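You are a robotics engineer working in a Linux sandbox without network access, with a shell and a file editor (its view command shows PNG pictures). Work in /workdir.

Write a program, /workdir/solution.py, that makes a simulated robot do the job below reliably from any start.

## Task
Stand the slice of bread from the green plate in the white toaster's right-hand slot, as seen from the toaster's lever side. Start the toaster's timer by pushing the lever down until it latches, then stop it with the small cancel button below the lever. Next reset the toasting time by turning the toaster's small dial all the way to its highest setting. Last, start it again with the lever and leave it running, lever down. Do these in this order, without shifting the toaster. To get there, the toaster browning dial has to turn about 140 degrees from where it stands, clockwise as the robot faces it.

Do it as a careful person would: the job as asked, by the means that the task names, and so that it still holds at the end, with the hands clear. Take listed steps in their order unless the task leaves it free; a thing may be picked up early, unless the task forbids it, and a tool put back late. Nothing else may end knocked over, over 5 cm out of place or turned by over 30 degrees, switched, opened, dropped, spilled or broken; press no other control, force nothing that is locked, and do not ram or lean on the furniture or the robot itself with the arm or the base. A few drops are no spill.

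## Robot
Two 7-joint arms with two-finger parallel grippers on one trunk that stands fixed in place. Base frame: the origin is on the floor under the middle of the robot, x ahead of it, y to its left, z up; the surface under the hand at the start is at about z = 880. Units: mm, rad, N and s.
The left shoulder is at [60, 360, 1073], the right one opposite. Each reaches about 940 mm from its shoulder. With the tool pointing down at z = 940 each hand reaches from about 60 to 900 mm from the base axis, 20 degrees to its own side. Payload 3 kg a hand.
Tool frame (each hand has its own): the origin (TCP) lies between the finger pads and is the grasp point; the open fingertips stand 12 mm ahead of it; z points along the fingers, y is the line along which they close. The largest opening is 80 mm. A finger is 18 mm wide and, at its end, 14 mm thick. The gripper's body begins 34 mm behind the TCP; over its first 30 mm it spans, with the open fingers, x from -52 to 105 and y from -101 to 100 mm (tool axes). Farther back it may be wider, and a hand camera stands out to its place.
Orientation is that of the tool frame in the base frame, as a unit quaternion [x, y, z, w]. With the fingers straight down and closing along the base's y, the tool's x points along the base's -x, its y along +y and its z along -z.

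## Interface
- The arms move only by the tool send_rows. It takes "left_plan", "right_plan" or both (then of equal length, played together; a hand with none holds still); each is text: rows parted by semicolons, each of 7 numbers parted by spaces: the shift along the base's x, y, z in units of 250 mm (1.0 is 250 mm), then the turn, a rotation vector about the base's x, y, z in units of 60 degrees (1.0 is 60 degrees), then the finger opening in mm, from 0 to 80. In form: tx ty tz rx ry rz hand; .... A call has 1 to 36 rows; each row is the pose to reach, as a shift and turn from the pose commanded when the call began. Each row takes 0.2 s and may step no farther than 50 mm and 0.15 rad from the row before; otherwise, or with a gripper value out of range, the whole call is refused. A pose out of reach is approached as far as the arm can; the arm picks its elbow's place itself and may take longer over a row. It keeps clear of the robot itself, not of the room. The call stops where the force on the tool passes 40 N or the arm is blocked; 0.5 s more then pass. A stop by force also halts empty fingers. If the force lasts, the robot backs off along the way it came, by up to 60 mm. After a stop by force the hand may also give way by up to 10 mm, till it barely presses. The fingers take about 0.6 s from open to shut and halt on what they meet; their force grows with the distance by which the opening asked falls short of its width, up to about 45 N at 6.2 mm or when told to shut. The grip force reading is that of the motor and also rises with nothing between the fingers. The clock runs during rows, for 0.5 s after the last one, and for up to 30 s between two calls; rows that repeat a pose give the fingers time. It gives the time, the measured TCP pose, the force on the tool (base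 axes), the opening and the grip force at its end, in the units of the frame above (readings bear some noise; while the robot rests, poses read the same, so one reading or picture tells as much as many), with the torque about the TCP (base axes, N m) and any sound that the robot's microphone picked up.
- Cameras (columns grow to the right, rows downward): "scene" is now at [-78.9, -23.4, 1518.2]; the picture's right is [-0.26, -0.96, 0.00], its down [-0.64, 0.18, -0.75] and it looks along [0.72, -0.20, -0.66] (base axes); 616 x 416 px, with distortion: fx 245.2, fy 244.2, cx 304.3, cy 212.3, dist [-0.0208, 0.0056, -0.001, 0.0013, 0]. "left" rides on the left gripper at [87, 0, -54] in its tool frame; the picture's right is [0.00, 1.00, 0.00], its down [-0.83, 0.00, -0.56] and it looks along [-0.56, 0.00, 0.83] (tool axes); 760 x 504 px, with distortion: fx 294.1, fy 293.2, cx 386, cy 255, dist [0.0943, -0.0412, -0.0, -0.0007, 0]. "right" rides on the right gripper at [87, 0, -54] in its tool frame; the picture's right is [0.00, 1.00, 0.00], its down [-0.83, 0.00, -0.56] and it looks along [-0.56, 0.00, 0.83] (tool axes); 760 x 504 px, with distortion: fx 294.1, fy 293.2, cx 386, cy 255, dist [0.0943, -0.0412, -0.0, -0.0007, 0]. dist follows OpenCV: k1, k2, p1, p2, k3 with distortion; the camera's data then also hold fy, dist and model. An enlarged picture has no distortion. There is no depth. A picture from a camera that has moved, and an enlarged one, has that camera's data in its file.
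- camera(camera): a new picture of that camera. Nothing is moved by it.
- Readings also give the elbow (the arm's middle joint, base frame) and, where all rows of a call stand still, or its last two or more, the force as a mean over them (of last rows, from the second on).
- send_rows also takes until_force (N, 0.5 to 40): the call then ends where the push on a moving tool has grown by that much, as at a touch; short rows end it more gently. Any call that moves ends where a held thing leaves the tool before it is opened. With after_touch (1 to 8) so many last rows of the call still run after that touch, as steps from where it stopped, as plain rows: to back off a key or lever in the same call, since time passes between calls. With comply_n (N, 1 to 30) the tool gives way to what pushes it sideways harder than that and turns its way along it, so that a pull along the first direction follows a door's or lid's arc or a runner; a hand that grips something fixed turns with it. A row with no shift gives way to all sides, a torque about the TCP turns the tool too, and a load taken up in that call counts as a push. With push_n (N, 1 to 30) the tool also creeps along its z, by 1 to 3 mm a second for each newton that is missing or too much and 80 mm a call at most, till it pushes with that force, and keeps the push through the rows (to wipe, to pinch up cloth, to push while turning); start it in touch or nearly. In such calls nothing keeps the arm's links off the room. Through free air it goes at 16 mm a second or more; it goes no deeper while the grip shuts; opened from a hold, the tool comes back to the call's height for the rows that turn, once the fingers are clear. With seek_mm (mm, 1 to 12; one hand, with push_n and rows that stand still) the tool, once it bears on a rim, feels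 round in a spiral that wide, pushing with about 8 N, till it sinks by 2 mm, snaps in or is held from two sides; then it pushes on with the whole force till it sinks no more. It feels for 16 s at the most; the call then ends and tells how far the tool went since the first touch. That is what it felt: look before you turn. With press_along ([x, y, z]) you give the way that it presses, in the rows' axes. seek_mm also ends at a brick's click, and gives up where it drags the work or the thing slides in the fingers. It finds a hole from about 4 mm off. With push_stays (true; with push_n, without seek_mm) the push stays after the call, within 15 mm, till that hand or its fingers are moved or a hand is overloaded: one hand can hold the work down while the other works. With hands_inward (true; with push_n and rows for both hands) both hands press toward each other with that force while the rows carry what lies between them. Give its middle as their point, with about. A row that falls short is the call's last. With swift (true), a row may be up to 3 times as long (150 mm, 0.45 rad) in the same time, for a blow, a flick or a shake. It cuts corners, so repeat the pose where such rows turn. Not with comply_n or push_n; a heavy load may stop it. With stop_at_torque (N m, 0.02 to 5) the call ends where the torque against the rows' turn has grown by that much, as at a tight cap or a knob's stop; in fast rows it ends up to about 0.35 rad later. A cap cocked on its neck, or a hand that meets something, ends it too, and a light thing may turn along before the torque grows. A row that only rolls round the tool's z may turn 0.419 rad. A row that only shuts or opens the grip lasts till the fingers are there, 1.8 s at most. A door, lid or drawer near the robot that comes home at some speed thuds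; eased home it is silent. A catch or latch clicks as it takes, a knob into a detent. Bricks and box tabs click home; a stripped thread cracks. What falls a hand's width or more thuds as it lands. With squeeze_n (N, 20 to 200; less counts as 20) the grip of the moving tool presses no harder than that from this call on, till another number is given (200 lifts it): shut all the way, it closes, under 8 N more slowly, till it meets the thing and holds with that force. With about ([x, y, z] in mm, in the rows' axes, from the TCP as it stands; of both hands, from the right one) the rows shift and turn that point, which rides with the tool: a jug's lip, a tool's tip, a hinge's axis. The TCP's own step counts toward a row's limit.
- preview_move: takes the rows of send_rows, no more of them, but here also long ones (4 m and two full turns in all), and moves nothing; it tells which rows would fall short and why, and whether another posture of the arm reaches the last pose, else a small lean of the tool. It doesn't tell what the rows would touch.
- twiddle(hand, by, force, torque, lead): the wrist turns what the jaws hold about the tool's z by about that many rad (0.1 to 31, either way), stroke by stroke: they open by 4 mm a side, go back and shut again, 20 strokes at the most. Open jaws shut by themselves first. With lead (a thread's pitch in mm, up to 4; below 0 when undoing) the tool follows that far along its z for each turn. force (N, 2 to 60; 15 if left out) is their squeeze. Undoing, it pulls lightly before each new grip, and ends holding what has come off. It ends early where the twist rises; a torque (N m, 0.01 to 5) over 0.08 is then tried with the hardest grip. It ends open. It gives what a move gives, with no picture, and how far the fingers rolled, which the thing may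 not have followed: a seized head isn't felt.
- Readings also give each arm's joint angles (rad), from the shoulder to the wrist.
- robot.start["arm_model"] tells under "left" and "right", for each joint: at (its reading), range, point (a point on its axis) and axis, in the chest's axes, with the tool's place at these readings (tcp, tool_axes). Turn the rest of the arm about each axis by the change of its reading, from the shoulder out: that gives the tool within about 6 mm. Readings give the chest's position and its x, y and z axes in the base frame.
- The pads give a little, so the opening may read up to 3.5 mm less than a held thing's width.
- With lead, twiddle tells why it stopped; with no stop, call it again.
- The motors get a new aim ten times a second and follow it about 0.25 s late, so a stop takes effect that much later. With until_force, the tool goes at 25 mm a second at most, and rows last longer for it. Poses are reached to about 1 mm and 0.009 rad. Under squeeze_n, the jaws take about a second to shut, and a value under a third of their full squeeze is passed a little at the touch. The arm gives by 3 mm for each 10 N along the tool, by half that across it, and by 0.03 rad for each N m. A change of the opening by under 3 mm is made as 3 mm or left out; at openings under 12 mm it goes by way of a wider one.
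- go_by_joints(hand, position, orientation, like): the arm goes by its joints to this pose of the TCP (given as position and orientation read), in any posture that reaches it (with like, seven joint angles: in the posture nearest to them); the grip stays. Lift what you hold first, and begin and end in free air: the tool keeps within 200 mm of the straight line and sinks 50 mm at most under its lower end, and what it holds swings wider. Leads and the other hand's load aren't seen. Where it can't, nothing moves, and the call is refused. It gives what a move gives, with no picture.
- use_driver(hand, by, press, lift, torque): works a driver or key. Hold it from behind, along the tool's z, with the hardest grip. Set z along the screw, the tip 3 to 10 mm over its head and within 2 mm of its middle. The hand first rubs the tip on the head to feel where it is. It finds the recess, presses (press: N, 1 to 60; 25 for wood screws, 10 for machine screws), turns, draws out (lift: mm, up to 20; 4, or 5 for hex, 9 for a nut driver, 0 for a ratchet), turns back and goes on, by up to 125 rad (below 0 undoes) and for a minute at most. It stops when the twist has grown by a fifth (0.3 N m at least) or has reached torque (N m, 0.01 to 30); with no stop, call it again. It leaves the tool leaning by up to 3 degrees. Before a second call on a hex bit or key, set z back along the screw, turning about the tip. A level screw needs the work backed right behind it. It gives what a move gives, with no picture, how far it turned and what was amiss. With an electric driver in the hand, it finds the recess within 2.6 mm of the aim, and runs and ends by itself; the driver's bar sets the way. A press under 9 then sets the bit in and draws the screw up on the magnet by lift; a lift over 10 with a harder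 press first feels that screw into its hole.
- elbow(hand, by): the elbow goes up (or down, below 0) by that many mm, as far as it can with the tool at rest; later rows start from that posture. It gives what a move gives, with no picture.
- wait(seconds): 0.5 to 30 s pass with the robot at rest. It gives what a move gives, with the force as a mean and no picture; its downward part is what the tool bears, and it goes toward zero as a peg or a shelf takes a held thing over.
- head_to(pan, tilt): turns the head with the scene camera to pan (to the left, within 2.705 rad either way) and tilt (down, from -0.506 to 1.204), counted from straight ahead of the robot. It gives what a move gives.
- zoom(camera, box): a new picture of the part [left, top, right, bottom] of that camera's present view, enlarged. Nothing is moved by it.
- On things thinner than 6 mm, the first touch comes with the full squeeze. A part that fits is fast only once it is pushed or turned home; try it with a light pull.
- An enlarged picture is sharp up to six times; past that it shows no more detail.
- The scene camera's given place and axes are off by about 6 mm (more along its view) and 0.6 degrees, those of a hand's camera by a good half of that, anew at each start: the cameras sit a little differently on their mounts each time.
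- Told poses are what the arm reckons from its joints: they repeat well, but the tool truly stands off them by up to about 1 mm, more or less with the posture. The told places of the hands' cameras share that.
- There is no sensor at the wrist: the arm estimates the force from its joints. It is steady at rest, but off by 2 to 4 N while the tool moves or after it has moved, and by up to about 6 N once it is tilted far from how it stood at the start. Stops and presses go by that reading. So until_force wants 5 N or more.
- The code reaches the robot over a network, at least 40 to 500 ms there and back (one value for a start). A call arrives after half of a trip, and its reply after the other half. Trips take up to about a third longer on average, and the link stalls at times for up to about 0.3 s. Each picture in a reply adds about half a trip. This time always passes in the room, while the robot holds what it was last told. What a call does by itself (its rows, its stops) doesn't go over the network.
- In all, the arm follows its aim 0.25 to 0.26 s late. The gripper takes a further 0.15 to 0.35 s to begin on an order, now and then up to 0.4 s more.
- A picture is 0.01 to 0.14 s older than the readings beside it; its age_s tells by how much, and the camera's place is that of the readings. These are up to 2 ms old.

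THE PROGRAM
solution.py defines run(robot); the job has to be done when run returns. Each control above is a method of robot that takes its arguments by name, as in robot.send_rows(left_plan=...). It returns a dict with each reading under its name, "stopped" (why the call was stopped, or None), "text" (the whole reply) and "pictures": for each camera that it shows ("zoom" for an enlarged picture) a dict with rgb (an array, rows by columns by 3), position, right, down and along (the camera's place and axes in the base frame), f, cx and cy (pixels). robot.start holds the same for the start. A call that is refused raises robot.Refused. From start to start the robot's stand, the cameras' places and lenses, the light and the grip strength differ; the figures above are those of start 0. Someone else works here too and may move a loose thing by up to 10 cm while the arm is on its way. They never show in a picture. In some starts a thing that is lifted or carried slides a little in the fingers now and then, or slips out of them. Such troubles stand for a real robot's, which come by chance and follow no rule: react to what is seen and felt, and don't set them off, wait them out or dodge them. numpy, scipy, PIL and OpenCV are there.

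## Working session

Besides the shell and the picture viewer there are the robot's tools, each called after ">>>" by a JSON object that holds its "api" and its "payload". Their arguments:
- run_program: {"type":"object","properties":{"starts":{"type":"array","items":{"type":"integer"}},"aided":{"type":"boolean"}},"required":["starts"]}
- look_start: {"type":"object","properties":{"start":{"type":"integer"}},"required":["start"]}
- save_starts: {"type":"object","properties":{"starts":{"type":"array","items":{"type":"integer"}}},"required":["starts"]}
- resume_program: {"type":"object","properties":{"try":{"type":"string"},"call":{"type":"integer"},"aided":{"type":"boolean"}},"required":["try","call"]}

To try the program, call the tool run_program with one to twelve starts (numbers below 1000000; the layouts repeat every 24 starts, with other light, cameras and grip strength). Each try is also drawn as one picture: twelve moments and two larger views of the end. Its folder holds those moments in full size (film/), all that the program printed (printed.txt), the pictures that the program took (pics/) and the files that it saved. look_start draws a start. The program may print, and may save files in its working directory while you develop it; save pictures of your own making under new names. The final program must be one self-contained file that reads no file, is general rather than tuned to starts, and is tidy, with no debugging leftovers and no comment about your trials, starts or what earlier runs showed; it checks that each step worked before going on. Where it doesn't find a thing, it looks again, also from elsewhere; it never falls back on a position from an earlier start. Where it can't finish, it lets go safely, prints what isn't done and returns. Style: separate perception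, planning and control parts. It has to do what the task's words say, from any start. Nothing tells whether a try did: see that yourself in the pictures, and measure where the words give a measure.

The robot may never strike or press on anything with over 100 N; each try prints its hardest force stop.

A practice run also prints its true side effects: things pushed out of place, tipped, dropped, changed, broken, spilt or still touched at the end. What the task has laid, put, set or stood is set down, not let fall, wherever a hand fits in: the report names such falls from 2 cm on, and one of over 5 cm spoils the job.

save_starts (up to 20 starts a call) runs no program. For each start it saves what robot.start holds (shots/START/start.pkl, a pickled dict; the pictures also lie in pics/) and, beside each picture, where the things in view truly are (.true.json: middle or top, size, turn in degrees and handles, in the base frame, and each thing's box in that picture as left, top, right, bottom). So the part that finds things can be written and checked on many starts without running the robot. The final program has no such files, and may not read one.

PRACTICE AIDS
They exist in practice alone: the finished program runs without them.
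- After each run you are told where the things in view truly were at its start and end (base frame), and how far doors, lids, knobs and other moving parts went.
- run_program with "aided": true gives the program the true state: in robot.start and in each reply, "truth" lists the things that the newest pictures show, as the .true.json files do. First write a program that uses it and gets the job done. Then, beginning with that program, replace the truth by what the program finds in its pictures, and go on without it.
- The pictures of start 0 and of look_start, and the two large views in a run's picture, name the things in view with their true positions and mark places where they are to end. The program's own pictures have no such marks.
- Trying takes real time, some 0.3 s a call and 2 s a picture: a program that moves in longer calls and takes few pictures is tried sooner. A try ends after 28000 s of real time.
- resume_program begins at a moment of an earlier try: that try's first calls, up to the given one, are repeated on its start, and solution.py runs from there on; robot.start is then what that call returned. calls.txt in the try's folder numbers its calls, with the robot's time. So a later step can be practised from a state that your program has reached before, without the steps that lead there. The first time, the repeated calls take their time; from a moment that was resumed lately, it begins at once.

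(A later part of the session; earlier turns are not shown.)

```bash
cd /workdir && cat src/d_bread* src/e_plan*
```

```text
# ---- the plate, the counter and the bread ------------------------------------------------------------

def is_green(rgb):
    red, green, blue = np.moveaxis(rgb, -1, 0)
    return (green > 1.7 * red + 8) & (green > 1.15 * blue + 4)


def find_plate(view, around, reach):
    """The middle of the green plate, from the circle of its rim."""
    step = max(1.0, reach / 200)
    grid = sheet(lifted(around, Worktop.RIM_Z), X, Y, reach, reach, step)
    green = is_green(view.sample(grid))
    half = Worktop.PLATE_RADIUS + 20
    radius = np.linalg.norm(sheet(0 * X, X, Y, half, half, step), axis=-1) - Worktop.PLATE_RADIUS
    inner, outer = (radius > -20) & (radius < 0), (radius > 0) & (radius < 20)
    match = cv2.filter2D(green.astype(np.float32), -1, inner / inner.sum() - outer / outer.sum(),
                         borderType=cv2.BORDER_CONSTANT)
    if match.max() < 0.3:
        return None
    centre = grid[np.unravel_index(np.argmax(blur(match, 1.0)), match.shape)]
    rim = grid[green & ~ndimage.binary_erosion(green)]
    rim = rim[np.abs(np.linalg.norm(rim - centre, axis=1) - Worktop.PLATE_RADIUS) < 12, :2]
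    circle = optimize.least_squares(lambda c: np.linalg.norm(rim - c[:2], axis=1) - c[2],
                                    [*centre[:2], Worktop.PLATE_RADIUS], loss="cauchy").x
    return vec(*circle[:2], Worktop.RIM_Z)


def find_counter_edge(view, around):
    """A point on the counter's front edge and the way inward: where the stone's speckle begins."""
    best = (0.0, None)
    for yaw in np.arange(-24, 25, 2):
        grid = sheet(lifted(around, COUNTER_Z), heading(yaw), heading(yaw + 90), 260, 260, 2.0)
        colours = view.sample(grid)
        brightness = np.log(colours.sum(-1) + 40)
        speckle = np.minimum(np.abs(brightness - cv2.medianBlur(brightness, 5)), 0.1)
        speckle *= colours[..., 1] > 0.6 * colours[..., 0]
        usable = ndimage.binary_erosion(view.shows(grid) & ~is_green(colours), iterations=3)
        total, count = (np.convolve(rows.sum(1), np.ones(10), "valid") for rows in (speckle * usable, usable))
        level = total / np.maximum(count, 1)
        rise = np.where(np.minimum(count[10:], count[:-10]) > 500, (level[10:] + 0.01) / (level[:-10] + 0.01), 0)
        row = int(np.argmax(rise))
        if rise[row] > best[0]:
            best = (rise[row], (grid[row + 10, grid.shape[1] // 2], heading(yaw)))
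    return best[1] if best[0] > 1.8 else None


def slice_from_outline(outline):
    """Centre, axis and size of a roughly rectangular outline."""
    sides = (np.roll(outline, -12, 0) - outline)[:, :2] @ (1, 1j)
    yaw = float(np.degrees(np.angle(np.sum(np.abs(sides) * np.exp(4j * np.angle(sides)))) / 4))
    own = turn(Z, -yaw).apply(outline)
    low, high = own.min(0), own.max(0)
    return Bread(turn(Z, yaw).apply((low + high) / 2), yaw, *(high - low)[:2])


def find_bread(view, plane, reach):
    """The slice whose upper face lies in a plane, within reach of its origin: pale, slice-sized, crust-rimmed."""
    step = max(1.0, reach / 250)
    grid = sheet(plane.position, plane.axis(X), plane.axis(Y), reach, reach, step)
    colours, shown = view.sample(grid), view.shows(grid)
    stone = shown & ~is_green(colours)
    if stone.sum() < 500:
        return None
    red, green, blue = np.moveaxis(colours + 1, -1, 0)
    ground = np.median(red[stone])
    found = []
    for level in (1.35, 1.7, 2.1):
        for whitest in (0.92, 0.8):
            pale = (red > level * ground) & (green > 0.45 * red) & (green < 1.08 * red) & (blue < whitest * red)
            for part in blobs(opened(pale, int(15 / step) | 1)):
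                part = ndimage.binary_fill_holes(part)
                area = part.sum() * step ** 2
                if not 0.7 < area / Bread.AREA < 1.35 or not shown[ndimage.binary_dilation(part)].all():
                    continue
                bread = slice_from_outline(grid[border(part)])
                inside = ndimage.binary_erosion(part, iterations=int(8 / step))
                crust_rimmed = np.median((blue / red)[border(part)]) < 0.9 * np.median((blue / red)[inside])
                if crust_rimmed and 85 < min(bread.length, bread.width) and max(bread.length, bread.width) < 130:
                    found.append((area / (bread.length * bread.width), bread))
    return max(found, key=lambda entry: entry[0])[1] if found else None


def still_lies(view, bread, face):
    """Whether a slice is where it was seen: pale just inside its far and side edges, darker just outside."""
    half = vec(bread.length, bread.width, 0) / 2
    contrasts = []
    for outward, across in ((X, Y), (Y, X), (-Y, X)):
        edge = outward * half + line(-0.4 * across * half, 0.4 * across * half, 15)
        band = face.point(edge + np.multiply.outer((-17, -13, 8, 11), outward)[:, None])
        shown = view.shows(band).all(0)
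        if shown.sum() >= 4:
            red = view.sample(band)[:, shown, 0]
            contrasts.append(red[:2].mean() / (red[2:].mean() + 1))
    return len(contrasts) >= 2 and min(contrasts) > 1.3


def hides_pads(view, hand):
    """Whether something bread-coloured hides the black pads of the nearly shut fingers from the hand's camera."""
    pads = sheet(vec(9, 0, 3), Z, Y, 6, 10, 1.0)
    red, _, blue = np.moveaxis(view.sample(hand.point(pads[:, np.abs(pads[0, :, 1]) > 4])), -1, 0)
    return np.mean(red - blue > 45) > 0.3


def crust_offset(view, start, end, across):
    """How far along across, from the line between two points, a slice is seen edge-on; None if none is."""
    offsets = np.arange(-40, 40.1, 0.5)
    colours = view.sample(line(start, end, 25)[:, None] + offsets[:, None] * across)
    red, green, blue = np.moveaxis(colours + 1, -1, 0)
    crust = (green > 0.42 * red) & (green < 0.85 * red) & (blue < 0.6 * green) & (red > 20)
    profile = np.median(crust * (red - blue), axis=0)
    inside = ndimage.uniform_filter1d(profile, 23)
    beside = np.maximum(np.roll(inside, 30), np.roll(inside, -30))
    best = np.argmax(np.where(np.abs(offsets) <= 25, inside - beside, -np.inf))
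    return offsets[best] if inside[best] > 1.5 * beside[best] + 10 else None


def hanging_offset(view, hand, upper, lower):
    """How far to the hand's left the held slice hangs, between two depths under the grip."""
    near_edge = hand.position - 50 * np.cross(hand.axis(Y), Z)
    return crust_offset(view, near_edge - upper * Z, near_edge - lower * Z, hand.axis(Y))


def stands_in_right_slot(view, toaster):
    """Whether a slice's edge runs along the right slot, above the toaster's top."""
    start, end = (toaster.point(vec(inward, -Toaster.SLOT_OFFSET, Toaster.HEIGHT + 35)) for inward in (95, 160))
    return crust_offset(view, start, end, toaster.axis(Y)) is not None


# ======================================================================================================
# Planning
# ======================================================================================================

OPEN = 80.0
PUSH_OPENING = 24.0
SCOOP_OPENING, PINCH_OPENING, PINCH_SHUT = 52.0, 36.0, 5.0
RELEASE_OPENING = 60.0
BUTTON_OPENING = 30.0
DIAL_OPENING, DIAL_SHUT = 34.0, 19.0

TIP_AHEAD = 12.0
TIP_CORNER = 14.5
FINGER_THICKNESS = 14.0
CAMERA_PLACE = vec(87.0, 0.0, -54.0)

OVERHANG = 31.0
PINCH_STRETCH = 5.0
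SLOT_LEAN = 34.0
FRONT_LEAN = 44.0
DIAL_LEAN = 41.0
DIAL_STROKE = (-14.0, 15.0)
DIAL_ELBOW_Z = 1190.0

RIGHT_REST = Pose(vec(540, -380, 1230), fingers_down())
LEFT_REST = Pose(vec(390, 250, 1190), fingers_down())
LEVEL = Rotation.from_matrix(np.column_stack([Y, Z, X]))
LEVEL_POSTURE = [1.1, 0.5, 0.1, 2.35, -2.2, 1.6, 1.3]


def route(start, waypoints, step, eased):
    """Poses through the waypoints, at most step apart; eased ones start and end slowly."""
    corners = [start, *waypoints]
    gaps = [a.gap(b) for a, b in zip(corners, corners[1:])]
    marks = np.cumsum([0.0] + [max(distance / step, angle / 7.5, 1e-3) for distance, angle in gaps])
    count = int(np.ceil(marks[-1] * (1.5 if eased else 1.0)))
    shares = np.arange(1, count + 1) / count
    if eased:
        shares = shares ** 2 * (3 - 2 * shares)
    places = np.interp(shares * marks[-1], marks, np.arange(len(corners)))
    legs = np.minimum(places.astype(int), len(gaps) - 1)
    return [corners[leg].blend(corners[leg + 1], place - leg) for leg, place in zip(legs, places)]


def camera_above(point, height):
    """The hand pose that puts its camera straight above a point."""
    rotation = fingers_down(-12.0)
    return Pose(point + height * Z - rotation.apply(CAMERA_PLACE), rotation)


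# ---- getting the slice off the plate -----------------------------------------------------------------

def upper_face(bread, worktop):
    """The plane of the slice's upper face, as it bridges the highest points under its two halves."""
    near, far = np.linspace(-bread.length / 2, -1, 28)[:, None], np.linspace(1, bread.length / 2, 28)
    near_height, far_height = worktop.height(bread.along(near)), worktop.height(bread.along(far))
    slopes = (far_height - near_height) / (far - near)
    heights = near_height - slopes * near
    resting = np.argmax(heights)
    sagging_tilt = 0.8 * np.clip(np.degrees(np.arctan(slopes.flat[resting])), -17, 17)
    return Pose(lifted(bread.centre, max(heights.flat[resting], COUNTER_Z) + Bread.THICKNESS),
                turn(Z, bread.yaw) * turn(Y, -sagging_tilt))


def overhang(bread, worktop):
    """How far the slice's near end juts past the plate's rim, or past the counter's edge where the rim is far
    from that; below 0 while it is short of there."""
    distances = np.arange(bread.length / 2, -600, -1.0)
    points = bread.along(distances)
    on_plate = worktop.from_plate(points) <= Worktop.PLATE_RADIUS
    ledge = np.argmax(worktop.depth(points) < 0)
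    if on_plate.any():
        rim = np.flatnonzero(on_plate)[-1]
        if worktop.depth(points[rim]) < 22:
            ledge = rim
    return bread.length / 2 + distances[ledge]


def push_poses(bread, worktop, distance):
    """Fingertip poses that slide the slice toward the robot from behind, just clear of what it lies on."""
    yaw = np.clip(bread.yaw, -15, 20)
    rear = bread.along(bread.length / 2)
    footprint = sheet(0 * X, heading(yaw), heading(yaw + 90), 9, PUSH_OPENING / 2 + FINGER_THICKNESS, 2.0)
    poses = []
    for travel in np.linspace(22, 9 - distance, int(distance / 4) + 5):
        point = rear + travel * heading(yaw)
        floor = max(worktop.height(point + footprint).max(), COUNTER_Z)
        poses.append(Pose(lifted(point, floor + 3 + TIP_AHEAD), fingers_down(yaw=yaw)))
    return poses


def pinch_depth(bread, worktop):
    """How far in from the slice's end the grip can go with the fingertips clear of the ledge."""
    return float(np.clip(overhang(bread, worktop) - TIP_AHEAD - 7, 7, 16))


def pinch_pose(bread, worktop):
    """The level grip on the jutting end, slanted so that the slice later hangs square under the leaning hand."""
    face = upper_face(bread, worktop)
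    point = face.point(vec(pinch_depth(bread, worktop) - bread.length / 2, 0, -Bread.THICKNESS / 2))
    slant = np.clip(bread.yaw - SLOT_LEAN, -45, 0) - bread.yaw
    return Pose(point, face.rotation * turn(Z, slant) * LEVEL)


def scoop_pose(grip, back):
    """On the way to the grip, low enough for the lower finger to pass under an end that droops."""
    return grip.shifted(-back * unit(lifted(grip.axis(Z), 0)) - 7 * Z)


def standby_pose(point, worktop):
    """Where the level hand waits, out in front of the counter's edge, across from a point."""
    place = point - worktop.inward * (worktop.depth(point) + 100)
    return Pose(lifted(place, COUNTER_Z + 45), turn(Z, -20) * LEVEL)


def lift_poses(grip, bread):
    """Raise the gripped end round the far one until the slice hangs."""
    far_end = lifted(bread.along(bread.length / 2), grip.position[2] - 12)
    return [grip.turned(turn(heading(bread.yaw + 90), angle), far_end).shifted(0.25 * angle * Z)
            for angle in range(0, 85, 7)]


# ---- working the toaster -----------------------------------------------------------------------------

def toaster_pose(toaster, place, lean):
    """A hand pose, leaning toward the toaster, at a place given in the toaster's frame."""
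    return Pose(toaster.point(np.array(place, float)), fingers_down(lean, toaster.yaw))


def slot_pose(toaster, height, inward=125.0, left=0.0):
    """The hand in line with the right slot, at a height over the counter."""
    return toaster_pose(toaster, (inward, left - Toaster.SLOT_OFFSET, height), SLOT_LEAN)


def top_view_pose(toaster):
    return toaster_pose(toaster, (20, 0, Toaster.HEIGHT + 155), 15.0)


def front_view_pose(toaster):
    return toaster_pose(toaster, (-90, 0, 112), FRONT_LEAN)


def face_pose(toaster, gap):
    """Shut fingertips that far from the bare face between dial and button."""
    return toaster_pose(toaster, (-TIP_CORNER - gap, 2, Toaster.DIAL[2] + 6), FRONT_LEAN)


def lever_pose(toaster, drop, gap=6.0):
    """Shut fingertips on the lever when it is down by drop, a gap from the face."""
    height = Toaster.LEVER_UP[2] + Toaster.LEVER_HALF_HEIGHT + TIP_CORNER - drop
    return toaster_pose(toaster, (-TIP_CORNER - gap, 0, height), FRONT_LEAN)


def button_pose(toaster, gap):
    """The right fingertip that far from the button; the hand stays beside the way of the rising lever."""
    offset = vec(-TIP_CORNER - gap, (BUTTON_OPENING + FINGER_THICKNESS) / 2, 2)
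    return toaster_pose(toaster, Toaster.BUTTON + offset, FRONT_LEAN)


def dial_pose(toaster, roll, back=0.0):
    """The fingertips to both sides of the dial, rolled clockwise round its axis and drawn back."""
    upright = toaster_pose(toaster, Toaster.DIAL + (-5 - back, 0, 2.5), DIAL_LEAN)
    return upright.turned(turn(toaster.axis(X), roll), toaster.point(Toaster.DIAL))


def dial_strokes(angle):
    """Equal strokes, as rolls from and to, that add up to angle."""
    first, last = DIAL_STROKE
    count = int(np.ceil(angle / (last - first)))
    share = angle / count / (last - first)
    return [(first * share, last * share)] * count
```

```bash
cd /workdir && cat src/f_control* src/g_job*
```

```text
# ======================================================================================================
# Control
# ======================================================================================================

class Link:
    """The robot and its newest readings."""

    def __init__(self, robot):
        self.robot = robot
        self.readings = dict(robot.start)

    def call(self, control, **arguments):
        try:
            reply = getattr(self.robot, control)(**arguments)
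        except self.robot.Refused as refusal:
            raise Trouble(f"{control} was refused: {refusal}") from refusal
        self.readings.update(reply)
        return reply

    def picture(self, camera):
        return self.call("camera", camera=camera)["pictures"][camera]


class Arm:
    """One arm with its gripper and camera."""

    def __init__(self, link, side):
        self.link, self.side = link, side
        self.aim = self.pose
        self.aim_is_guess = False
        self.opening = min(OPEN, self.reading("grip_width"))
        self.camera_shift = np.zeros(3)

    def reading(self, name):
        return self.link.readings[f"{self.side}_{name}"]

    @property
    def pose(self):
        return Pose(np.array(self.reading("position"), float), Rotation.from_quat(self.reading("orientation")))

    def calibrate(self, picture):
        shift = camera_shift(View(picture), self.pose, self.reading("grip_width"))
        if shift is not None:
            self.camera_shift = shift
        return shift is not None

    def view(self, picture=None):
        picture = picture or self.link.picture(self.side)
        return View(picture, self.pose.rotation.apply(self.camera_shift))

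    def close_view(self, points):
        """An enlarged view of the part of the picture around the points."""
        reply = self.link.call("zoom", camera=self.side, box=self.view().box(points))
        return self.view(reply["pictures"]["zoom"])

    def send(self, poses, **stops):
        """Play one call's rows; gives why they ended early, or None."""
        rows = [[*(pose.position - self.aim.position) / 250,
                 *(pose.rotation * self.aim.rotation.inv()).as_rotvec() / np.radians(60), self.opening]
                for pose in poses]
        plan = ";".join(" ".join(f"{value:.5f}" for value in row) for row in rows)
        reply = self.link.call("send_rows", **{f"{self.side}_plan": plan}, **stops)
        why = reply["stopped"] or ("out of reach" if "out of reach" in reply["text"] else None)
        self.aim = self.pose if why or self.aim_is_guess else poses[-1]
        self.aim_is_guess = bool(why)
        return why

    def move(self, *waypoints, opening=None, step=40.0, touch=None):
        """Go through the waypoints; with touch (N), gives False where a push of that size ends the way.

        The robot may report a soft thing as gone while it is still held, so that stop doesn't end the way;
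        the grip force tells afterwards."""
        if opening is not None:
            self.opening = opening
        poses = route(self.aim, waypoints, step, eased=touch is None)
        stops = {} if touch is None else {"until_force": touch}
        for _ in range(len(poses) + 3):
            why = self.send(poses[:36], **stops)
            if why is None:
                poses = poses[36:]
                if not poses:
                    return True
            elif "left the tool" in why:
                nearest = int(np.argmin([sum(self.aim.gap(pose)) for pose in poses[:36]]))
                poses = route(self.aim, poses[min(nearest + 1, len(poses) - 1):], step, eased=touch is None)
            elif touch is not None and why != "out of reach":
                return False
            else:
                raise Trouble(f"the {self.side} arm stopped: {why}")
        raise Trouble(f"the {self.side} arm doesn't get to its goal")

    def swing(self, pose, posture):
        """Go to a pose by the joints, into the posture nearest to the given one."""
        reply = self.link.call("go_by_joints", hand=self.side, position=pose.position.tolist(),
                               orientation=pose.rotation.as_quat().tolist(), like=posture)
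        self.aim = self.pose if reply["stopped"] else pose
        if self.pose.gap(pose)[0] > 5:
            raise Trouble(f"the {self.side} arm doesn't get into its posture")

    def lower_elbow(self, height):
        excess = self.reading("elbow")[2] - height
        if excess > 15:
            self.link.call("elbow", hand=self.side, by=-excess)

    def back_out(self, distance):
        self.move(self.aim.shifted(-distance * self.aim.axis(Z)))

    def grip(self, opening):
        self.opening = opening
        for _ in range(3):
            if self.send([self.aim] * 3) is None:
                return


# ======================================================================================================
# The job
# ======================================================================================================

class Job:
    """The steps of the task, each with its check."""

    def __init__(self, robot):
        self.link = Link(robot)
        self.left, self.right = Arm(self.link, "left"), Arm(self.link, "right")
        self.start_view = View(robot.start["pictures"]["scene"])
        self.toaster = self.front_seen = self.plate = self.worktop = self.bread = None
        self.lift = []

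    # ---- finding things ----

    def rest(self):
        self.right.move(RIGHT_REST, opening=OPEN)
        self.left.move(self.left.aim.shifted(max(0.0, 1100 - self.left.aim.position[2]) * Z), LEFT_REST,
                       opening=OPEN)

    def overviews(self):
        """Views of the counter: the first one, then with the arms aside and the head turned, then from the hands."""
        yield self.start_view
        self.rest()
        for pan in (0.0, -0.45, 0.45):
            self.link.call("head_to", pan=pan, tilt=0.72)
            yield View(self.link.picture("scene"))
        yield self.left.view()
        yield self.right.view()

    def survey(self):
        pictures = self.link.robot.start["pictures"]
        for arm in (self.left, self.right):
            if not arm.calibrate(pictures[arm.side]):
                self.rest()
                arm.calibrate(self.link.picture(arm.side))
        self.right.move(RIGHT_REST, opening=OPEN)
        for view in self.overviews():
            if self.plate is None:
                self.plate = find_plate(view, vec(600, 0, 0), 500)
            if self.toaster is None and (guess := find_toaster(view)):
                self.left.move(top_view_pose(guess), opening=OPEN)
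                self.toaster = locate_slots(self.left.view(), guess)
                self.left.move(LEFT_REST)
            if self.toaster is not None and self.plate is not None:
                return
        raise Trouble(f"the {'green plate' if self.toaster else 'toaster'} isn't to be seen")

    def find_slice(self):
        """Look down with the right hand for the slice, the plate and the counter's edge."""
        self.rest()
        at_rim = self.plate - (Worktop.PLATE_RADIUS - 15) * X
        before_toaster = lifted(self.toaster.point(vec(-190, -40, 0)), Worktop.RIM_Z)
        edge = self.bread = None
        for place in (at_rim, at_rim - 70 * X, (at_rim + before_toaster) / 2, before_toaster, at_rim + 110 * X):
            self.right.move(camera_above(place, 280))
            view = self.right.view()
            self.follow_plate(view)
            edge = edge or find_counter_edge(view, place)
            self.bread = self.bread or find_bread(view, Pose(lifted(place + 60 * X, 898), turn(Z, 0)), 300)
            if edge and self.bread:
                self.worktop = Worktop(*edge, self.plate)
                return
        raise Trouble("the slice isn't to be seen on the plate or the counter" if edge
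                      else "the counter's edge isn't to be seen")

    def follow_plate(self, view):
        plate = find_plate(view, self.plate, 240)
        if plate is not None:
            self.plate = plate

    def follow_toaster(self):
        """Keep the toaster's place, taken with nothing in the way, unless it has clearly moved."""
        seen = locate_slots(self.left.view(), self.toaster)
        if seen and seen.gap(self.toaster)[0] > 7:
            self.toaster = seen

    def measure_slice(self, expected):
        """Measure the slice from straight above its near end."""
        self.right.move(camera_above(lifted(expected.along(-expected.length / 2), Worktop.RIM_Z), 250), opening=OPEN)
        view = self.right.view()
        self.follow_plate(view)
        self.worktop.plate = self.plate
        for _ in range(2):
            expected = find_bread(view, upper_face(expected, self.worktop), 200)
            if expected is None:
                raise BreadLost("the slice isn't where it was expected")
        self.bread = expected

    def slice_unmoved(self):
        return still_lies(self.right.view(), self.bread, upper_face(self.bread, self.worktop))

    # ---- the slice ----

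    def load_slice(self):
        for attempts_left in range(4, -1, -1):
            try:
                self.find_slice()
                self.slide_to_ledge()
                self.insert(self.pick_up())
                return
            except BreadLost:
                if not attempts_left:
                    raise
                self.let_go()

    def slide_to_ledge(self):
        """A slice this thin and soft is taken by its faces: slide it until one end juts out."""
        standby = standby_pose(self.bread.centre, self.worktop)
        self.right.move(RIGHT_REST)
        self.left.swing(standby.shifted(vec(30, 30, 125)), LEVEL_POSTURE)
        self.left.move(standby, opening=SCOOP_OPENING)
        expected = self.bread
        for _ in range(8):
            self.measure_slice(expected)
            missing = OVERHANG - overhang(self.bread, self.worktop)
            if missing < 5:
                return
            distance = min(missing, 100)
            expected = replace(self.bread, centre=self.bread.along(-distance)) if self.push(distance) else self.bread
        raise BreadLost("the slice doesn't slide to the edge")

    def push(self, distance):
        poses = push_poses(self.bread, self.worktop, distance)
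        self.right.move(poses[0].shifted(70 * Z), opening=PUSH_OPENING)
        if not self.slice_unmoved():
            return False
        self.right.move(poses[0].shifted(20 * Z))
        pushed = self.right.move(*poses, step=4.5, touch=8)
        end = self.right.aim
        self.right.move(end.shifted(vec(5, 0, 2)), end.shifted(vec(8, 0, 70)))
        return pushed

    def pick_up(self):
        """Pinch the jutting end and lift; gives how far the slice hangs under the grip."""
        grip = pinch_pose(self.bread, self.worktop)
        self.left.move(scoop_pose(grip, 45))
        self.check_unmoved()
        self.left.move(scoop_pose(grip, 11), step=5, touch=7)
        self.left.move(grip, opening=PINCH_OPENING, step=3, touch=7)
        self.check_unmoved()
        self.right.move(RIGHT_REST)
        self.left.grip(PINCH_SHUT)
        self.check_pinch()
        self.lift = lift_poses(self.left.aim, self.bread)
        self.left.move(*self.lift, step=25)
        self.check_pinch()
        self.lift.append(Pose(lifted(self.lift[-1].position, COUNTER_Z + 240), slot_pose(self.toaster, 0).rotation))
        self.left.move(self.lift[-1], step=25)
        self.check_pinch()
        return self.bread.length - pinch_depth(self.bread, self.worktop) + PINCH_STRETCH

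    def check_unmoved(self):
        if not self.slice_unmoved():
            raise BreadLost("the slice has moved")

    def holds_slice(self):
        """Bread pushes back so softly that a low grip force alone doesn't mean that the fingers are empty."""
        return self.left.opening == PINCH_SHUT and (self.left.reading("grasp_force") > 1.0
                                                    or hides_pads(self.left.view(), self.left.pose))

    def check_pinch(self):
        if not self.holds_slice():
            raise BreadLost("the slice isn't between the fingers")

    def insert(self, hang):
        clear = Toaster.HEIGHT + hang + 18
        self.left.move(slot_pose(self.toaster, clear, -30, Toaster.SLOT_OFFSET), step=25)
        self.follow_toaster()
        self.check_pinch()
        for _ in range(3):
            self.left.move(slot_pose(self.toaster, clear), step=20)
            offset = self.steady_offset()
            entered = slot_pose(self.toaster, Toaster.HEIGHT + hang - 20, left=-offset)
            self.left.move(slot_pose(self.toaster, clear, left=-offset), entered, step=10)
            self.left.move(slot_pose(self.toaster, Toaster.SLOT_FLOOR + hang), step=10)
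            offset = hanging_offset(self.left.view(), self.left.pose, 10, 28)
            self.check_pinch()
            if offset is not None and abs(offset) < 9:
                break
        else:
            self.left.move(slot_pose(self.toaster, clear), step=20)
            raise Trouble("the slice doesn't go into the slot")
        self.left.grip(RELEASE_OPENING)
        self.left.move(slot_pose(self.toaster, Toaster.HEIGHT + 85))
        for inward in (30, 0):
            self.left.move(slot_pose(self.toaster, Toaster.HEIGHT + 125, inward), opening=OPEN)
            if stands_in_right_slot(self.left.view(), self.toaster):
                return
        raise BreadLost("the slice doesn't stand in the right slot")

    def steady_offset(self):
        """How far to the left the slice's lower part hangs, once it has stopped swinging."""
        seen = []
        for _ in range(6):
            offset = hanging_offset(self.left.view(), self.left.pose, 65, 88)
            self.check_pinch()
            seen += [] if offset is None else [offset]
            if len(seen) > 1 and abs(seen[-1] - seen[-2]) <= 1.5:
                break
        return float(np.clip(np.mean(seen[-2:]), -10, 10)) if seen else 0.0

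    def let_go(self):
        """Lay a slice that is still held back where it was taken, and draw both hands out."""
        if self.lift and self.holds_slice():
            self.left.move(self.left.aim.shifted(max(0.0, 1195 - self.left.aim.position[2]) * Z),
                           Pose(lifted(self.lift[-1].position, 1195), self.lift[-1].rotation), step=25)
            self.left.move(*self.lift[::-1], step=25)
        self.left.grip(max(self.left.opening, PINCH_OPENING))
        self.left.back_out(60)
        if self.right.aim.position[2] < 1050:
            self.right.back_out(100)

    # ---- the controls ----

    def find_controls(self):
        """Place the toaster sideways by a close look at its controls, and lengthwise by touching its face."""
        for _ in range(2):
            self.left.move(top_view_pose(self.toaster).shifted(-70 * self.toaster.axis(X)), opening=OPEN)
            self.follow_toaster()
            front = front_view_pose(self.toaster)
            self.left.move(front.shifted(150 * Z), front)
            self.front_seen = locate_controls(self.left.view(), self.toaster)
            if self.front_seen:
                break
        else:
            raise Trouble("the toaster's controls aren't to be seen")
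        self.toaster = self.toaster.moved(self.toaster.local(self.front_seen.position) * Y)
        self.left.move(face_pose(self.toaster, 50), face_pose(self.toaster, 14), opening=0)
        for attempt in range(4):
            free = self.left.move(face_pose(self.toaster, -12), step=1, touch=5)
            error = self.toaster.local(self.left.pose.position)[0] + TIP_CORNER
            self.toaster = self.toaster.moved(error * X)
            self.left.move(face_pose(self.toaster, 5))
            if attempt and not free and abs(error) < 1.5:
                self.left.move(face_pose(self.toaster, 50))
                return
        raise Trouble("the toaster's face can't be felt")

    def lever_is(self, wanted):
        """Look at the front; if the toaster has been moved, find it anew."""
        for lower in (0, 12):
            self.left.move(front_view_pose(self.toaster).shifted(-lower * Z), opening=OPEN)
            view = self.left.view()
            seen = locate_controls(view, self.toaster)
            if seen is None or np.any(np.abs(self.front_seen.local(seen.position)) > (8, 2.5, 1)):
                self.find_controls()
            elif (travel := lever_travel(view, self.toaster)) is not None:
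                return travel > 0.85 if wanted == "down" else travel < 0.25
        return False

    def start_toaster(self):
        if self.front_seen is None:
            self.find_controls()
        for gap in (6, 4, 4):
            above = lever_pose(self.toaster, -25, gap)
            self.left.move(lever_pose(self.toaster, -25, 50), above, opening=0)
            self.left.move(lever_pose(self.toaster, Toaster.LEVER_TRAVEL, gap), step=5, touch=20)
            self.left.back_out(20)
            self.left.move(self.left.aim.shifted(-35 * self.toaster.axis(X)))
            if self.lever_is("down"):
                return
        raise Trouble("the lever doesn't latch")

    def cancel(self):
        for beyond in (1.0, 2.5, 4.0):
            self.left.move(button_pose(self.toaster, 45), button_pose(self.toaster, 5), opening=BUTTON_OPENING)
            self.left.move(button_pose(self.toaster, -Toaster.BUTTON_TRAVEL - beyond), step=1, touch=6 + beyond)
            self.left.move(button_pose(self.toaster, 45))
            if self.lever_is("up"):
                return
        raise Trouble("the cancel button doesn't release the lever")

    def read_dial(self):
        """The dial's setting; the same close look centres the fingers on the dial."""
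        for back in (35, 20, 55):
            self.left.move(dial_pose(self.toaster, 0, back), opening=DIAL_OPENING)
            seen = find_dial(self.left.close_view(self.toaster.point(ring(Toaster.DIAL, 30))), self.toaster)
            if seen:
                middle, setting = seen
                self.toaster = self.toaster.moved((self.toaster.local(middle) - Toaster.DIAL) * Y)
                return setting
        raise Trouble("the dial's mark isn't to be seen")

    def turn_dial(self):
        """Turn a little past the highest setting, so that the dial ends against its stop.

        The elbow goes down first; with it up, the wrist has no room left to roll."""
        self.left.lower_elbow(DIAL_ELBOW_Z)
        setting = self.read_dial()
        for _ in range(5):
            if not self.stroke_dial(dial_strokes(max(Toaster.DIAL_HIGHEST - setting, 0) + 8)):
                self.left.move(front_view_pose(self.toaster))
                self.find_controls()
                self.left.lower_elbow(DIAL_ELBOW_Z)
            setting = self.read_dial()
            if setting > Toaster.DIAL_HIGHEST - 4:
                self.left.move(front_view_pose(self.toaster))
                return
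        raise Trouble(f"the dial stays at {setting:.0f} of {Toaster.DIAL_HIGHEST:.0f} degrees")

    def stroke_dial(self, strokes):
        """Grip, roll and let go for each stroke, then draw back; gives False where the hand met something."""
        free = True
        for first, last in strokes:
            free = self.left.move(dial_pose(self.toaster, first), step=4, touch=12)
            if free:
                self.left.grip(DIAL_SHUT)
                rolls = np.linspace(first, last, 6)
                free = self.left.move(*(dial_pose(self.toaster, roll) for roll in rolls), step=0.3, touch=15)
                self.left.grip(DIAL_OPENING)
            if not free:
                break
        self.left.move(self.left.aim.shifted(self.toaster.axis(vec(-22, 0, 4))))
        return free

    def stand_clear(self):
        self.left.move(front_view_pose(self.toaster).shifted(150 * Z - 50 * self.toaster.axis(X)))


def run(robot):
    job = Job(robot)
    steps = [("find the toaster and the plate", job.survey),
             ("stand the slice in the right slot", job.load_slice),
             ("start the toaster", job.start_toaster),
             ("stop it with the cancel button", job.cancel),
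             ("turn the dial to its highest setting", job.turn_dial),
             ("start it again", job.start_toaster),
             ("take the hand away", job.stand_clear)]
    for index, (_, step) in enumerate(steps):
        try:
            step()
        except Trouble as trouble:
            print(f"Stopped: {trouble}. Not done: {'; '.join(name for name, _ in steps[index:])}.")
            try:
                job.let_go()
            except Trouble as further:
                print(f"The hands could not be drawn back: {further}.")
            return
    print("Done: the slice is in the right slot and the toaster runs at its highest setting.")
```

```bash
cd /workdir && cat dev/hook.py dev/sm.sh dev/exp.sh dev/sub.py; ls; ls dev; ls runs 2>/dev/null | tail -20; cat dev/kin.py; cat dev/lib.py
```

```text
# ---- dev hook ----
import pickle as _pk, traceback as _tb, sys as _sys
np.set_printoptions(precision=1, suppress=True, linewidth=220)
_LOG=open('log.txt','w')
def _log(*a): print(*a,file=_LOG,flush=True)
def _fmt(r):
    if isinstance(r,Toaster): return f'toaster {r.position[:2]} {r.yaw:.1f}'
    if isinstance(r,Bread): return f'bread {r.centre} yaw {r.yaw:.1f} {r.length:.0f}x{r.width:.0f}'
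    if isinstance(r,Pose): return f'pose {r.position}'
    return str(r)
def _wrap(n):
    f=globals()[n]
    def g(*a,**k):
        r=f(*a,**k); _log('   >',n,_fmt(r)); return r
    globals()[n]=g
for _n in 'camera_shift find_toaster locate_slots locate_controls lever_travel find_dial find_plate find_counter_edge find_bread still_lies overhang pinch_pose hides_pads hanging_offset stands_in_right_slot'.split():
    if _n in globals(): _wrap(_n)
class _Proxy:
    def __init__(s,r): s.r=r; s.start=r.start; s.Refused=r.Refused; s.n=0; s.last=dict(r.start)
    def __getattr__(s,name):
        def f(**k):
            r=getattr(s.r,name)(**k); s.n+=1; s.last.update(r)
            fr=_sys._getframe(); who=[]
            while fr:
                if type(fr.f_locals.get('self')).__name__=='Job': who.append(fr.f_code.co_name)
                fr=fr.f_back
            who=who[0] if who else ''
            h='left' if 'left_plan' in k or 'left' in (k.get('camera'),k.get('hand')) else 'right'
            if name in('camera','zoom'):
                pic=list(r['pictures'].values())[0]
                _pk.dump({'pic':pic,'read':{a:b for a,b in s.last.items() if a!='pictures'}},open(f'p{s.n:03d}_{who}_{k["camera"]}.pkl','wb'))
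                T={t['name']:t for t in r.get('truth') or []}
                _log(s.n,who,name,k['camera'],[(a[-5:],*T[a]['centre'],T[a].get('now','')) for a in ('slice of bread','toaster') if a in T])
            else:
                ex=[l[:110] for l in r['text'].split('\n') if 'heard' in l or 'reach' in l]
                _log(s.n,who,name[:4],h,k.get(h+'_plan','').count(';')+1,'t',r['time'],r[h+'_position'],'F',r[h+'_wrist_force'],'w',r[h+'_grip_width'],r[h+'_grasp_force'],(r['stopped'] or '')[:90],*ex,*([r['left_elbow'][2],r['left_joint angles'][5:],r['left_wrist_torque'][0]] if 'dial' in who else []))
            return r
        return f
_run=run
def run(robot):
    try: _run(_Proxy(robot))
    except Exception:
        _log(_tb.format_exc()); print(_tb.format_exc()[-300:])
#!/bin/bash
# compact digest of runs
for r in /workdir/runs/$1; do echo "== $(basename $r) calls $(grep -c '^[0-9]' $r/log.txt)"
echo " oh: $(grep 'overhang' $r/log.txt | awk '{printf "%.0f\n",$3}' | uniq | tr '\n' ' ') lies: $(grep still_lies $r/log.txt | awk '{printf "%s",substr($3,1,1)}') F: $(grep -o ' w [4-6]\.[0-9] [0-9.]*' $r/log.txt | awk '{printf "%s ",$3}') pads: $(grep hides_pads $r/log.txt | awk '{printf "%s",substr($3,1,1)}')"
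echo " off: $(grep hanging_off $r/log.txt | awk '{printf "%s ",$3}') lever: $(grep lever_travel $r/log.txt | awk '{printf "%.2f ",$3}') dial: $(grep find_dial $r/log.txt | sed -e 's/.*array(//' -e 's/np.float64//' | cut -c1-32 | tr '\n' ' ') heard: $(grep -o 'heard: .*' $r/log.txt | awk '{printf "%s ",$2}') slots: $(grep locate_slots $r/log.txt | cut -c27- | tr '\n' ';')"
grep -h "reach\|40 N\|blocked\|Trace" $r/log.txt | cut -c1-200
grep "bread" $r/log.txt | grep "unmoved\|steady\|insert" | sed -e "s/.*('bread', \([-0-9]*\).0, \([-0-9]*\).0, \([-0-9]*\).0.*/\1,\2,\3/" | uniq | tr '\n' ' '; echo
done
#!/bin/bash
# exp.sh file: solution = src + experiment run() + hook
cd /workdir; cat src/*.py $1 dev/hook.py > solution.py
def sub(p,*pairs):
    p='/workdir/src/'+p
    s=open(p).read()
    for a,b in pairs:
        assert s.count(a)==1,(p,a,s.count(a)); s=s.replace(a,b)
    open(p,'w').write(s)
def between(p,a,b,new):
    p='/workdir/src/'+p
    s=open(p).read(); i=s.index(a); j=s.index(b,i) if b else len(s)
    open(p,'w').write(s[:i]+new+s[j:])
dev
mk.sh
pics
runs
shots
solution.py
src
src_019
start0
v
base.py
e1.py
e2.py
e3.py
e4.py
e5.py
e6.py
e7.py
e8.py
exp.sh
hook.py
kin.py
lg.sh
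lib.py
mont.py
pm.py
sm.sh
sub.py
t1.py
t10.py
t11.py
t12.py
t13.py
t14.py
t15.py
t16.py
t17.py
t18.py
t19.py
t2.py
t20.py
t21.py
t22.py
t23.py
t3.py
t4.py
t5.py
t6.py
t7.py
t8.py
t9.py
tr.py
014_start14
014_start15
014_start16
015_start14
015_start16
015_start17
016_start16
017_start16
018_start16
018_start19
018_start20
018_start21
019_start100
019_start101
019_start102
019_start103
019_start104
019_start105
019_start106
019_start107
import numpy as np
from scipy.spatial.transform import Rotation as Rot
class Kin:
    def __init__(s,start,h):
        m=start['arm_model'][h]; s.at=np.array(m['at']); s.lim=np.array(m['range'])
        c=np.array(start['chest position']); A=np.array(start['chest axes']).T
        s.pt=np.array(m['point'])@A.T+c; s.ax=np.array(m['axis'])@A.T; s.ax/=np.linalg.norm(s.ax,axis=1)[:,None]
        s.tcp=A@np.array(m['tcp'])+c; s.R=Rot.from_matrix(A@np.array(m['tool_axes']).T).as_matrix()
    def fk(s,q):
        R=np.eye(3); t=np.zeros(3); P=[];A=[]
        for i in range(7):
            P.append(R@s.pt[i]+t); A.append(R@s.ax[i])
            x,y,z=s.ax[i]; K=np.array([[0,-z,y],[z,0,-x],[-y,x,0]]); a=q[i]-s.at[i]
            r=np.eye(3)+np.sin(a)*K+(1-np.cos(a))*K@K
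            t=t+R@(s.pt[i]-r@s.pt[i]); R=R@r
        return R@s.tcp+t,R@s.R,np.array(P),np.array(A)
    def ik(s,p,R,q0,it=80,bias=0.0):
        q=np.array(q0,float); mid=s.lim.mean(1); half=np.ptp(s.lim,axis=1)/2; Rm=R.as_matrix()
        for k in range(it):
            t,r,P,A=s.fk(q)
            e=np.r_[(p-t)/300,Rot.from_matrix(Rm@r.T).as_rotvec()]
            J=np.r_[np.cross(A,t-P).T/300,A.T]
            Ji=J.T@np.linalg.inv(J@J.T+1e-4*np.eye(6))
            dq=Ji@e
            if bias and k<it-10: dq+=(np.eye(7)-Ji@J)@(-bias*((q-mid)/half)**5)
            elif np.abs(e).max()<1e-4: break
            q=np.clip(q+dq*min(1,.3/max(np.abs(dq).max(),1e-9)),s.lim[:,0],s.lim[:,1])
        return q,np.abs(e).max()
    def margin(s,q): return min((q-s.lim[:,0]).min(),(s.lim[:,1]-q).min())
    def sols(s,p,R,n=20,seed=0):
        rng=np.random.default_rng(seed); out=[]
        for k in range(n):
            q0=s.at if k==0 else rng.uniform(s.lim[:,0],s.lim[:,1])
            q,e=s.ik(np.array(p,float),R,q0,bias=.5)
            if e<2e-3 and not any(np.abs(q-o).max()<.4 for o in out): out.append(q)
        return out
import glob,pickle,json,sys,time
exec(''.join(open(f).read() for f in sorted(glob.glob('/workdir/src/*.py'))))
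np.set_printoptions(precision=1, suppress=True, linewidth=200)
def shot(i):
    s=pickle.load(open(f'/workdir/shots/{i}/start.pkl','rb'))
    T={t['name']:t for c in ['scene','left','right'] for t in json.load(open(f'/workdir/shots/{i}/pics/000_{c}.true.json'))['things']}
    return s,T
def load(run,n):
    f=glob.glob(f'/workdir/runs/{run}/p{n:03d}_*.pkl')[0] if isinstance(n,int) else n
    d=pickle.load(open(f,'rb')); r=d['read']; h=f[:-4].split('_')[-1]
    if h=='scene': return View(d['pic']),r,None,{t['name']:t for t in r.get('truth') or []}
    L=[l for l in open(f'/workdir/runs/{run}/log.txt') if 'camera_shift' in l]
    sh=np.array([float(x) for x in L[h=='right'].split('[')[1].split(']')[0].split()])
    P=Pose(np.array(r[h+'_position']),Rotation.from_quat(r[h+'_orientation']))
    return View(d['pic'],P.rotation.apply(sh)),r,P,{t['name']:t for t in r.get('truth') or []}
def pics(run,pat): return sorted(glob.glob(f'/workdir/runs/{run}/p*_{pat}.pkl'))
def runs(pat): return [d.split('/')[-1] for d in sorted(glob.glob('/workdir/runs/'+pat))]
```

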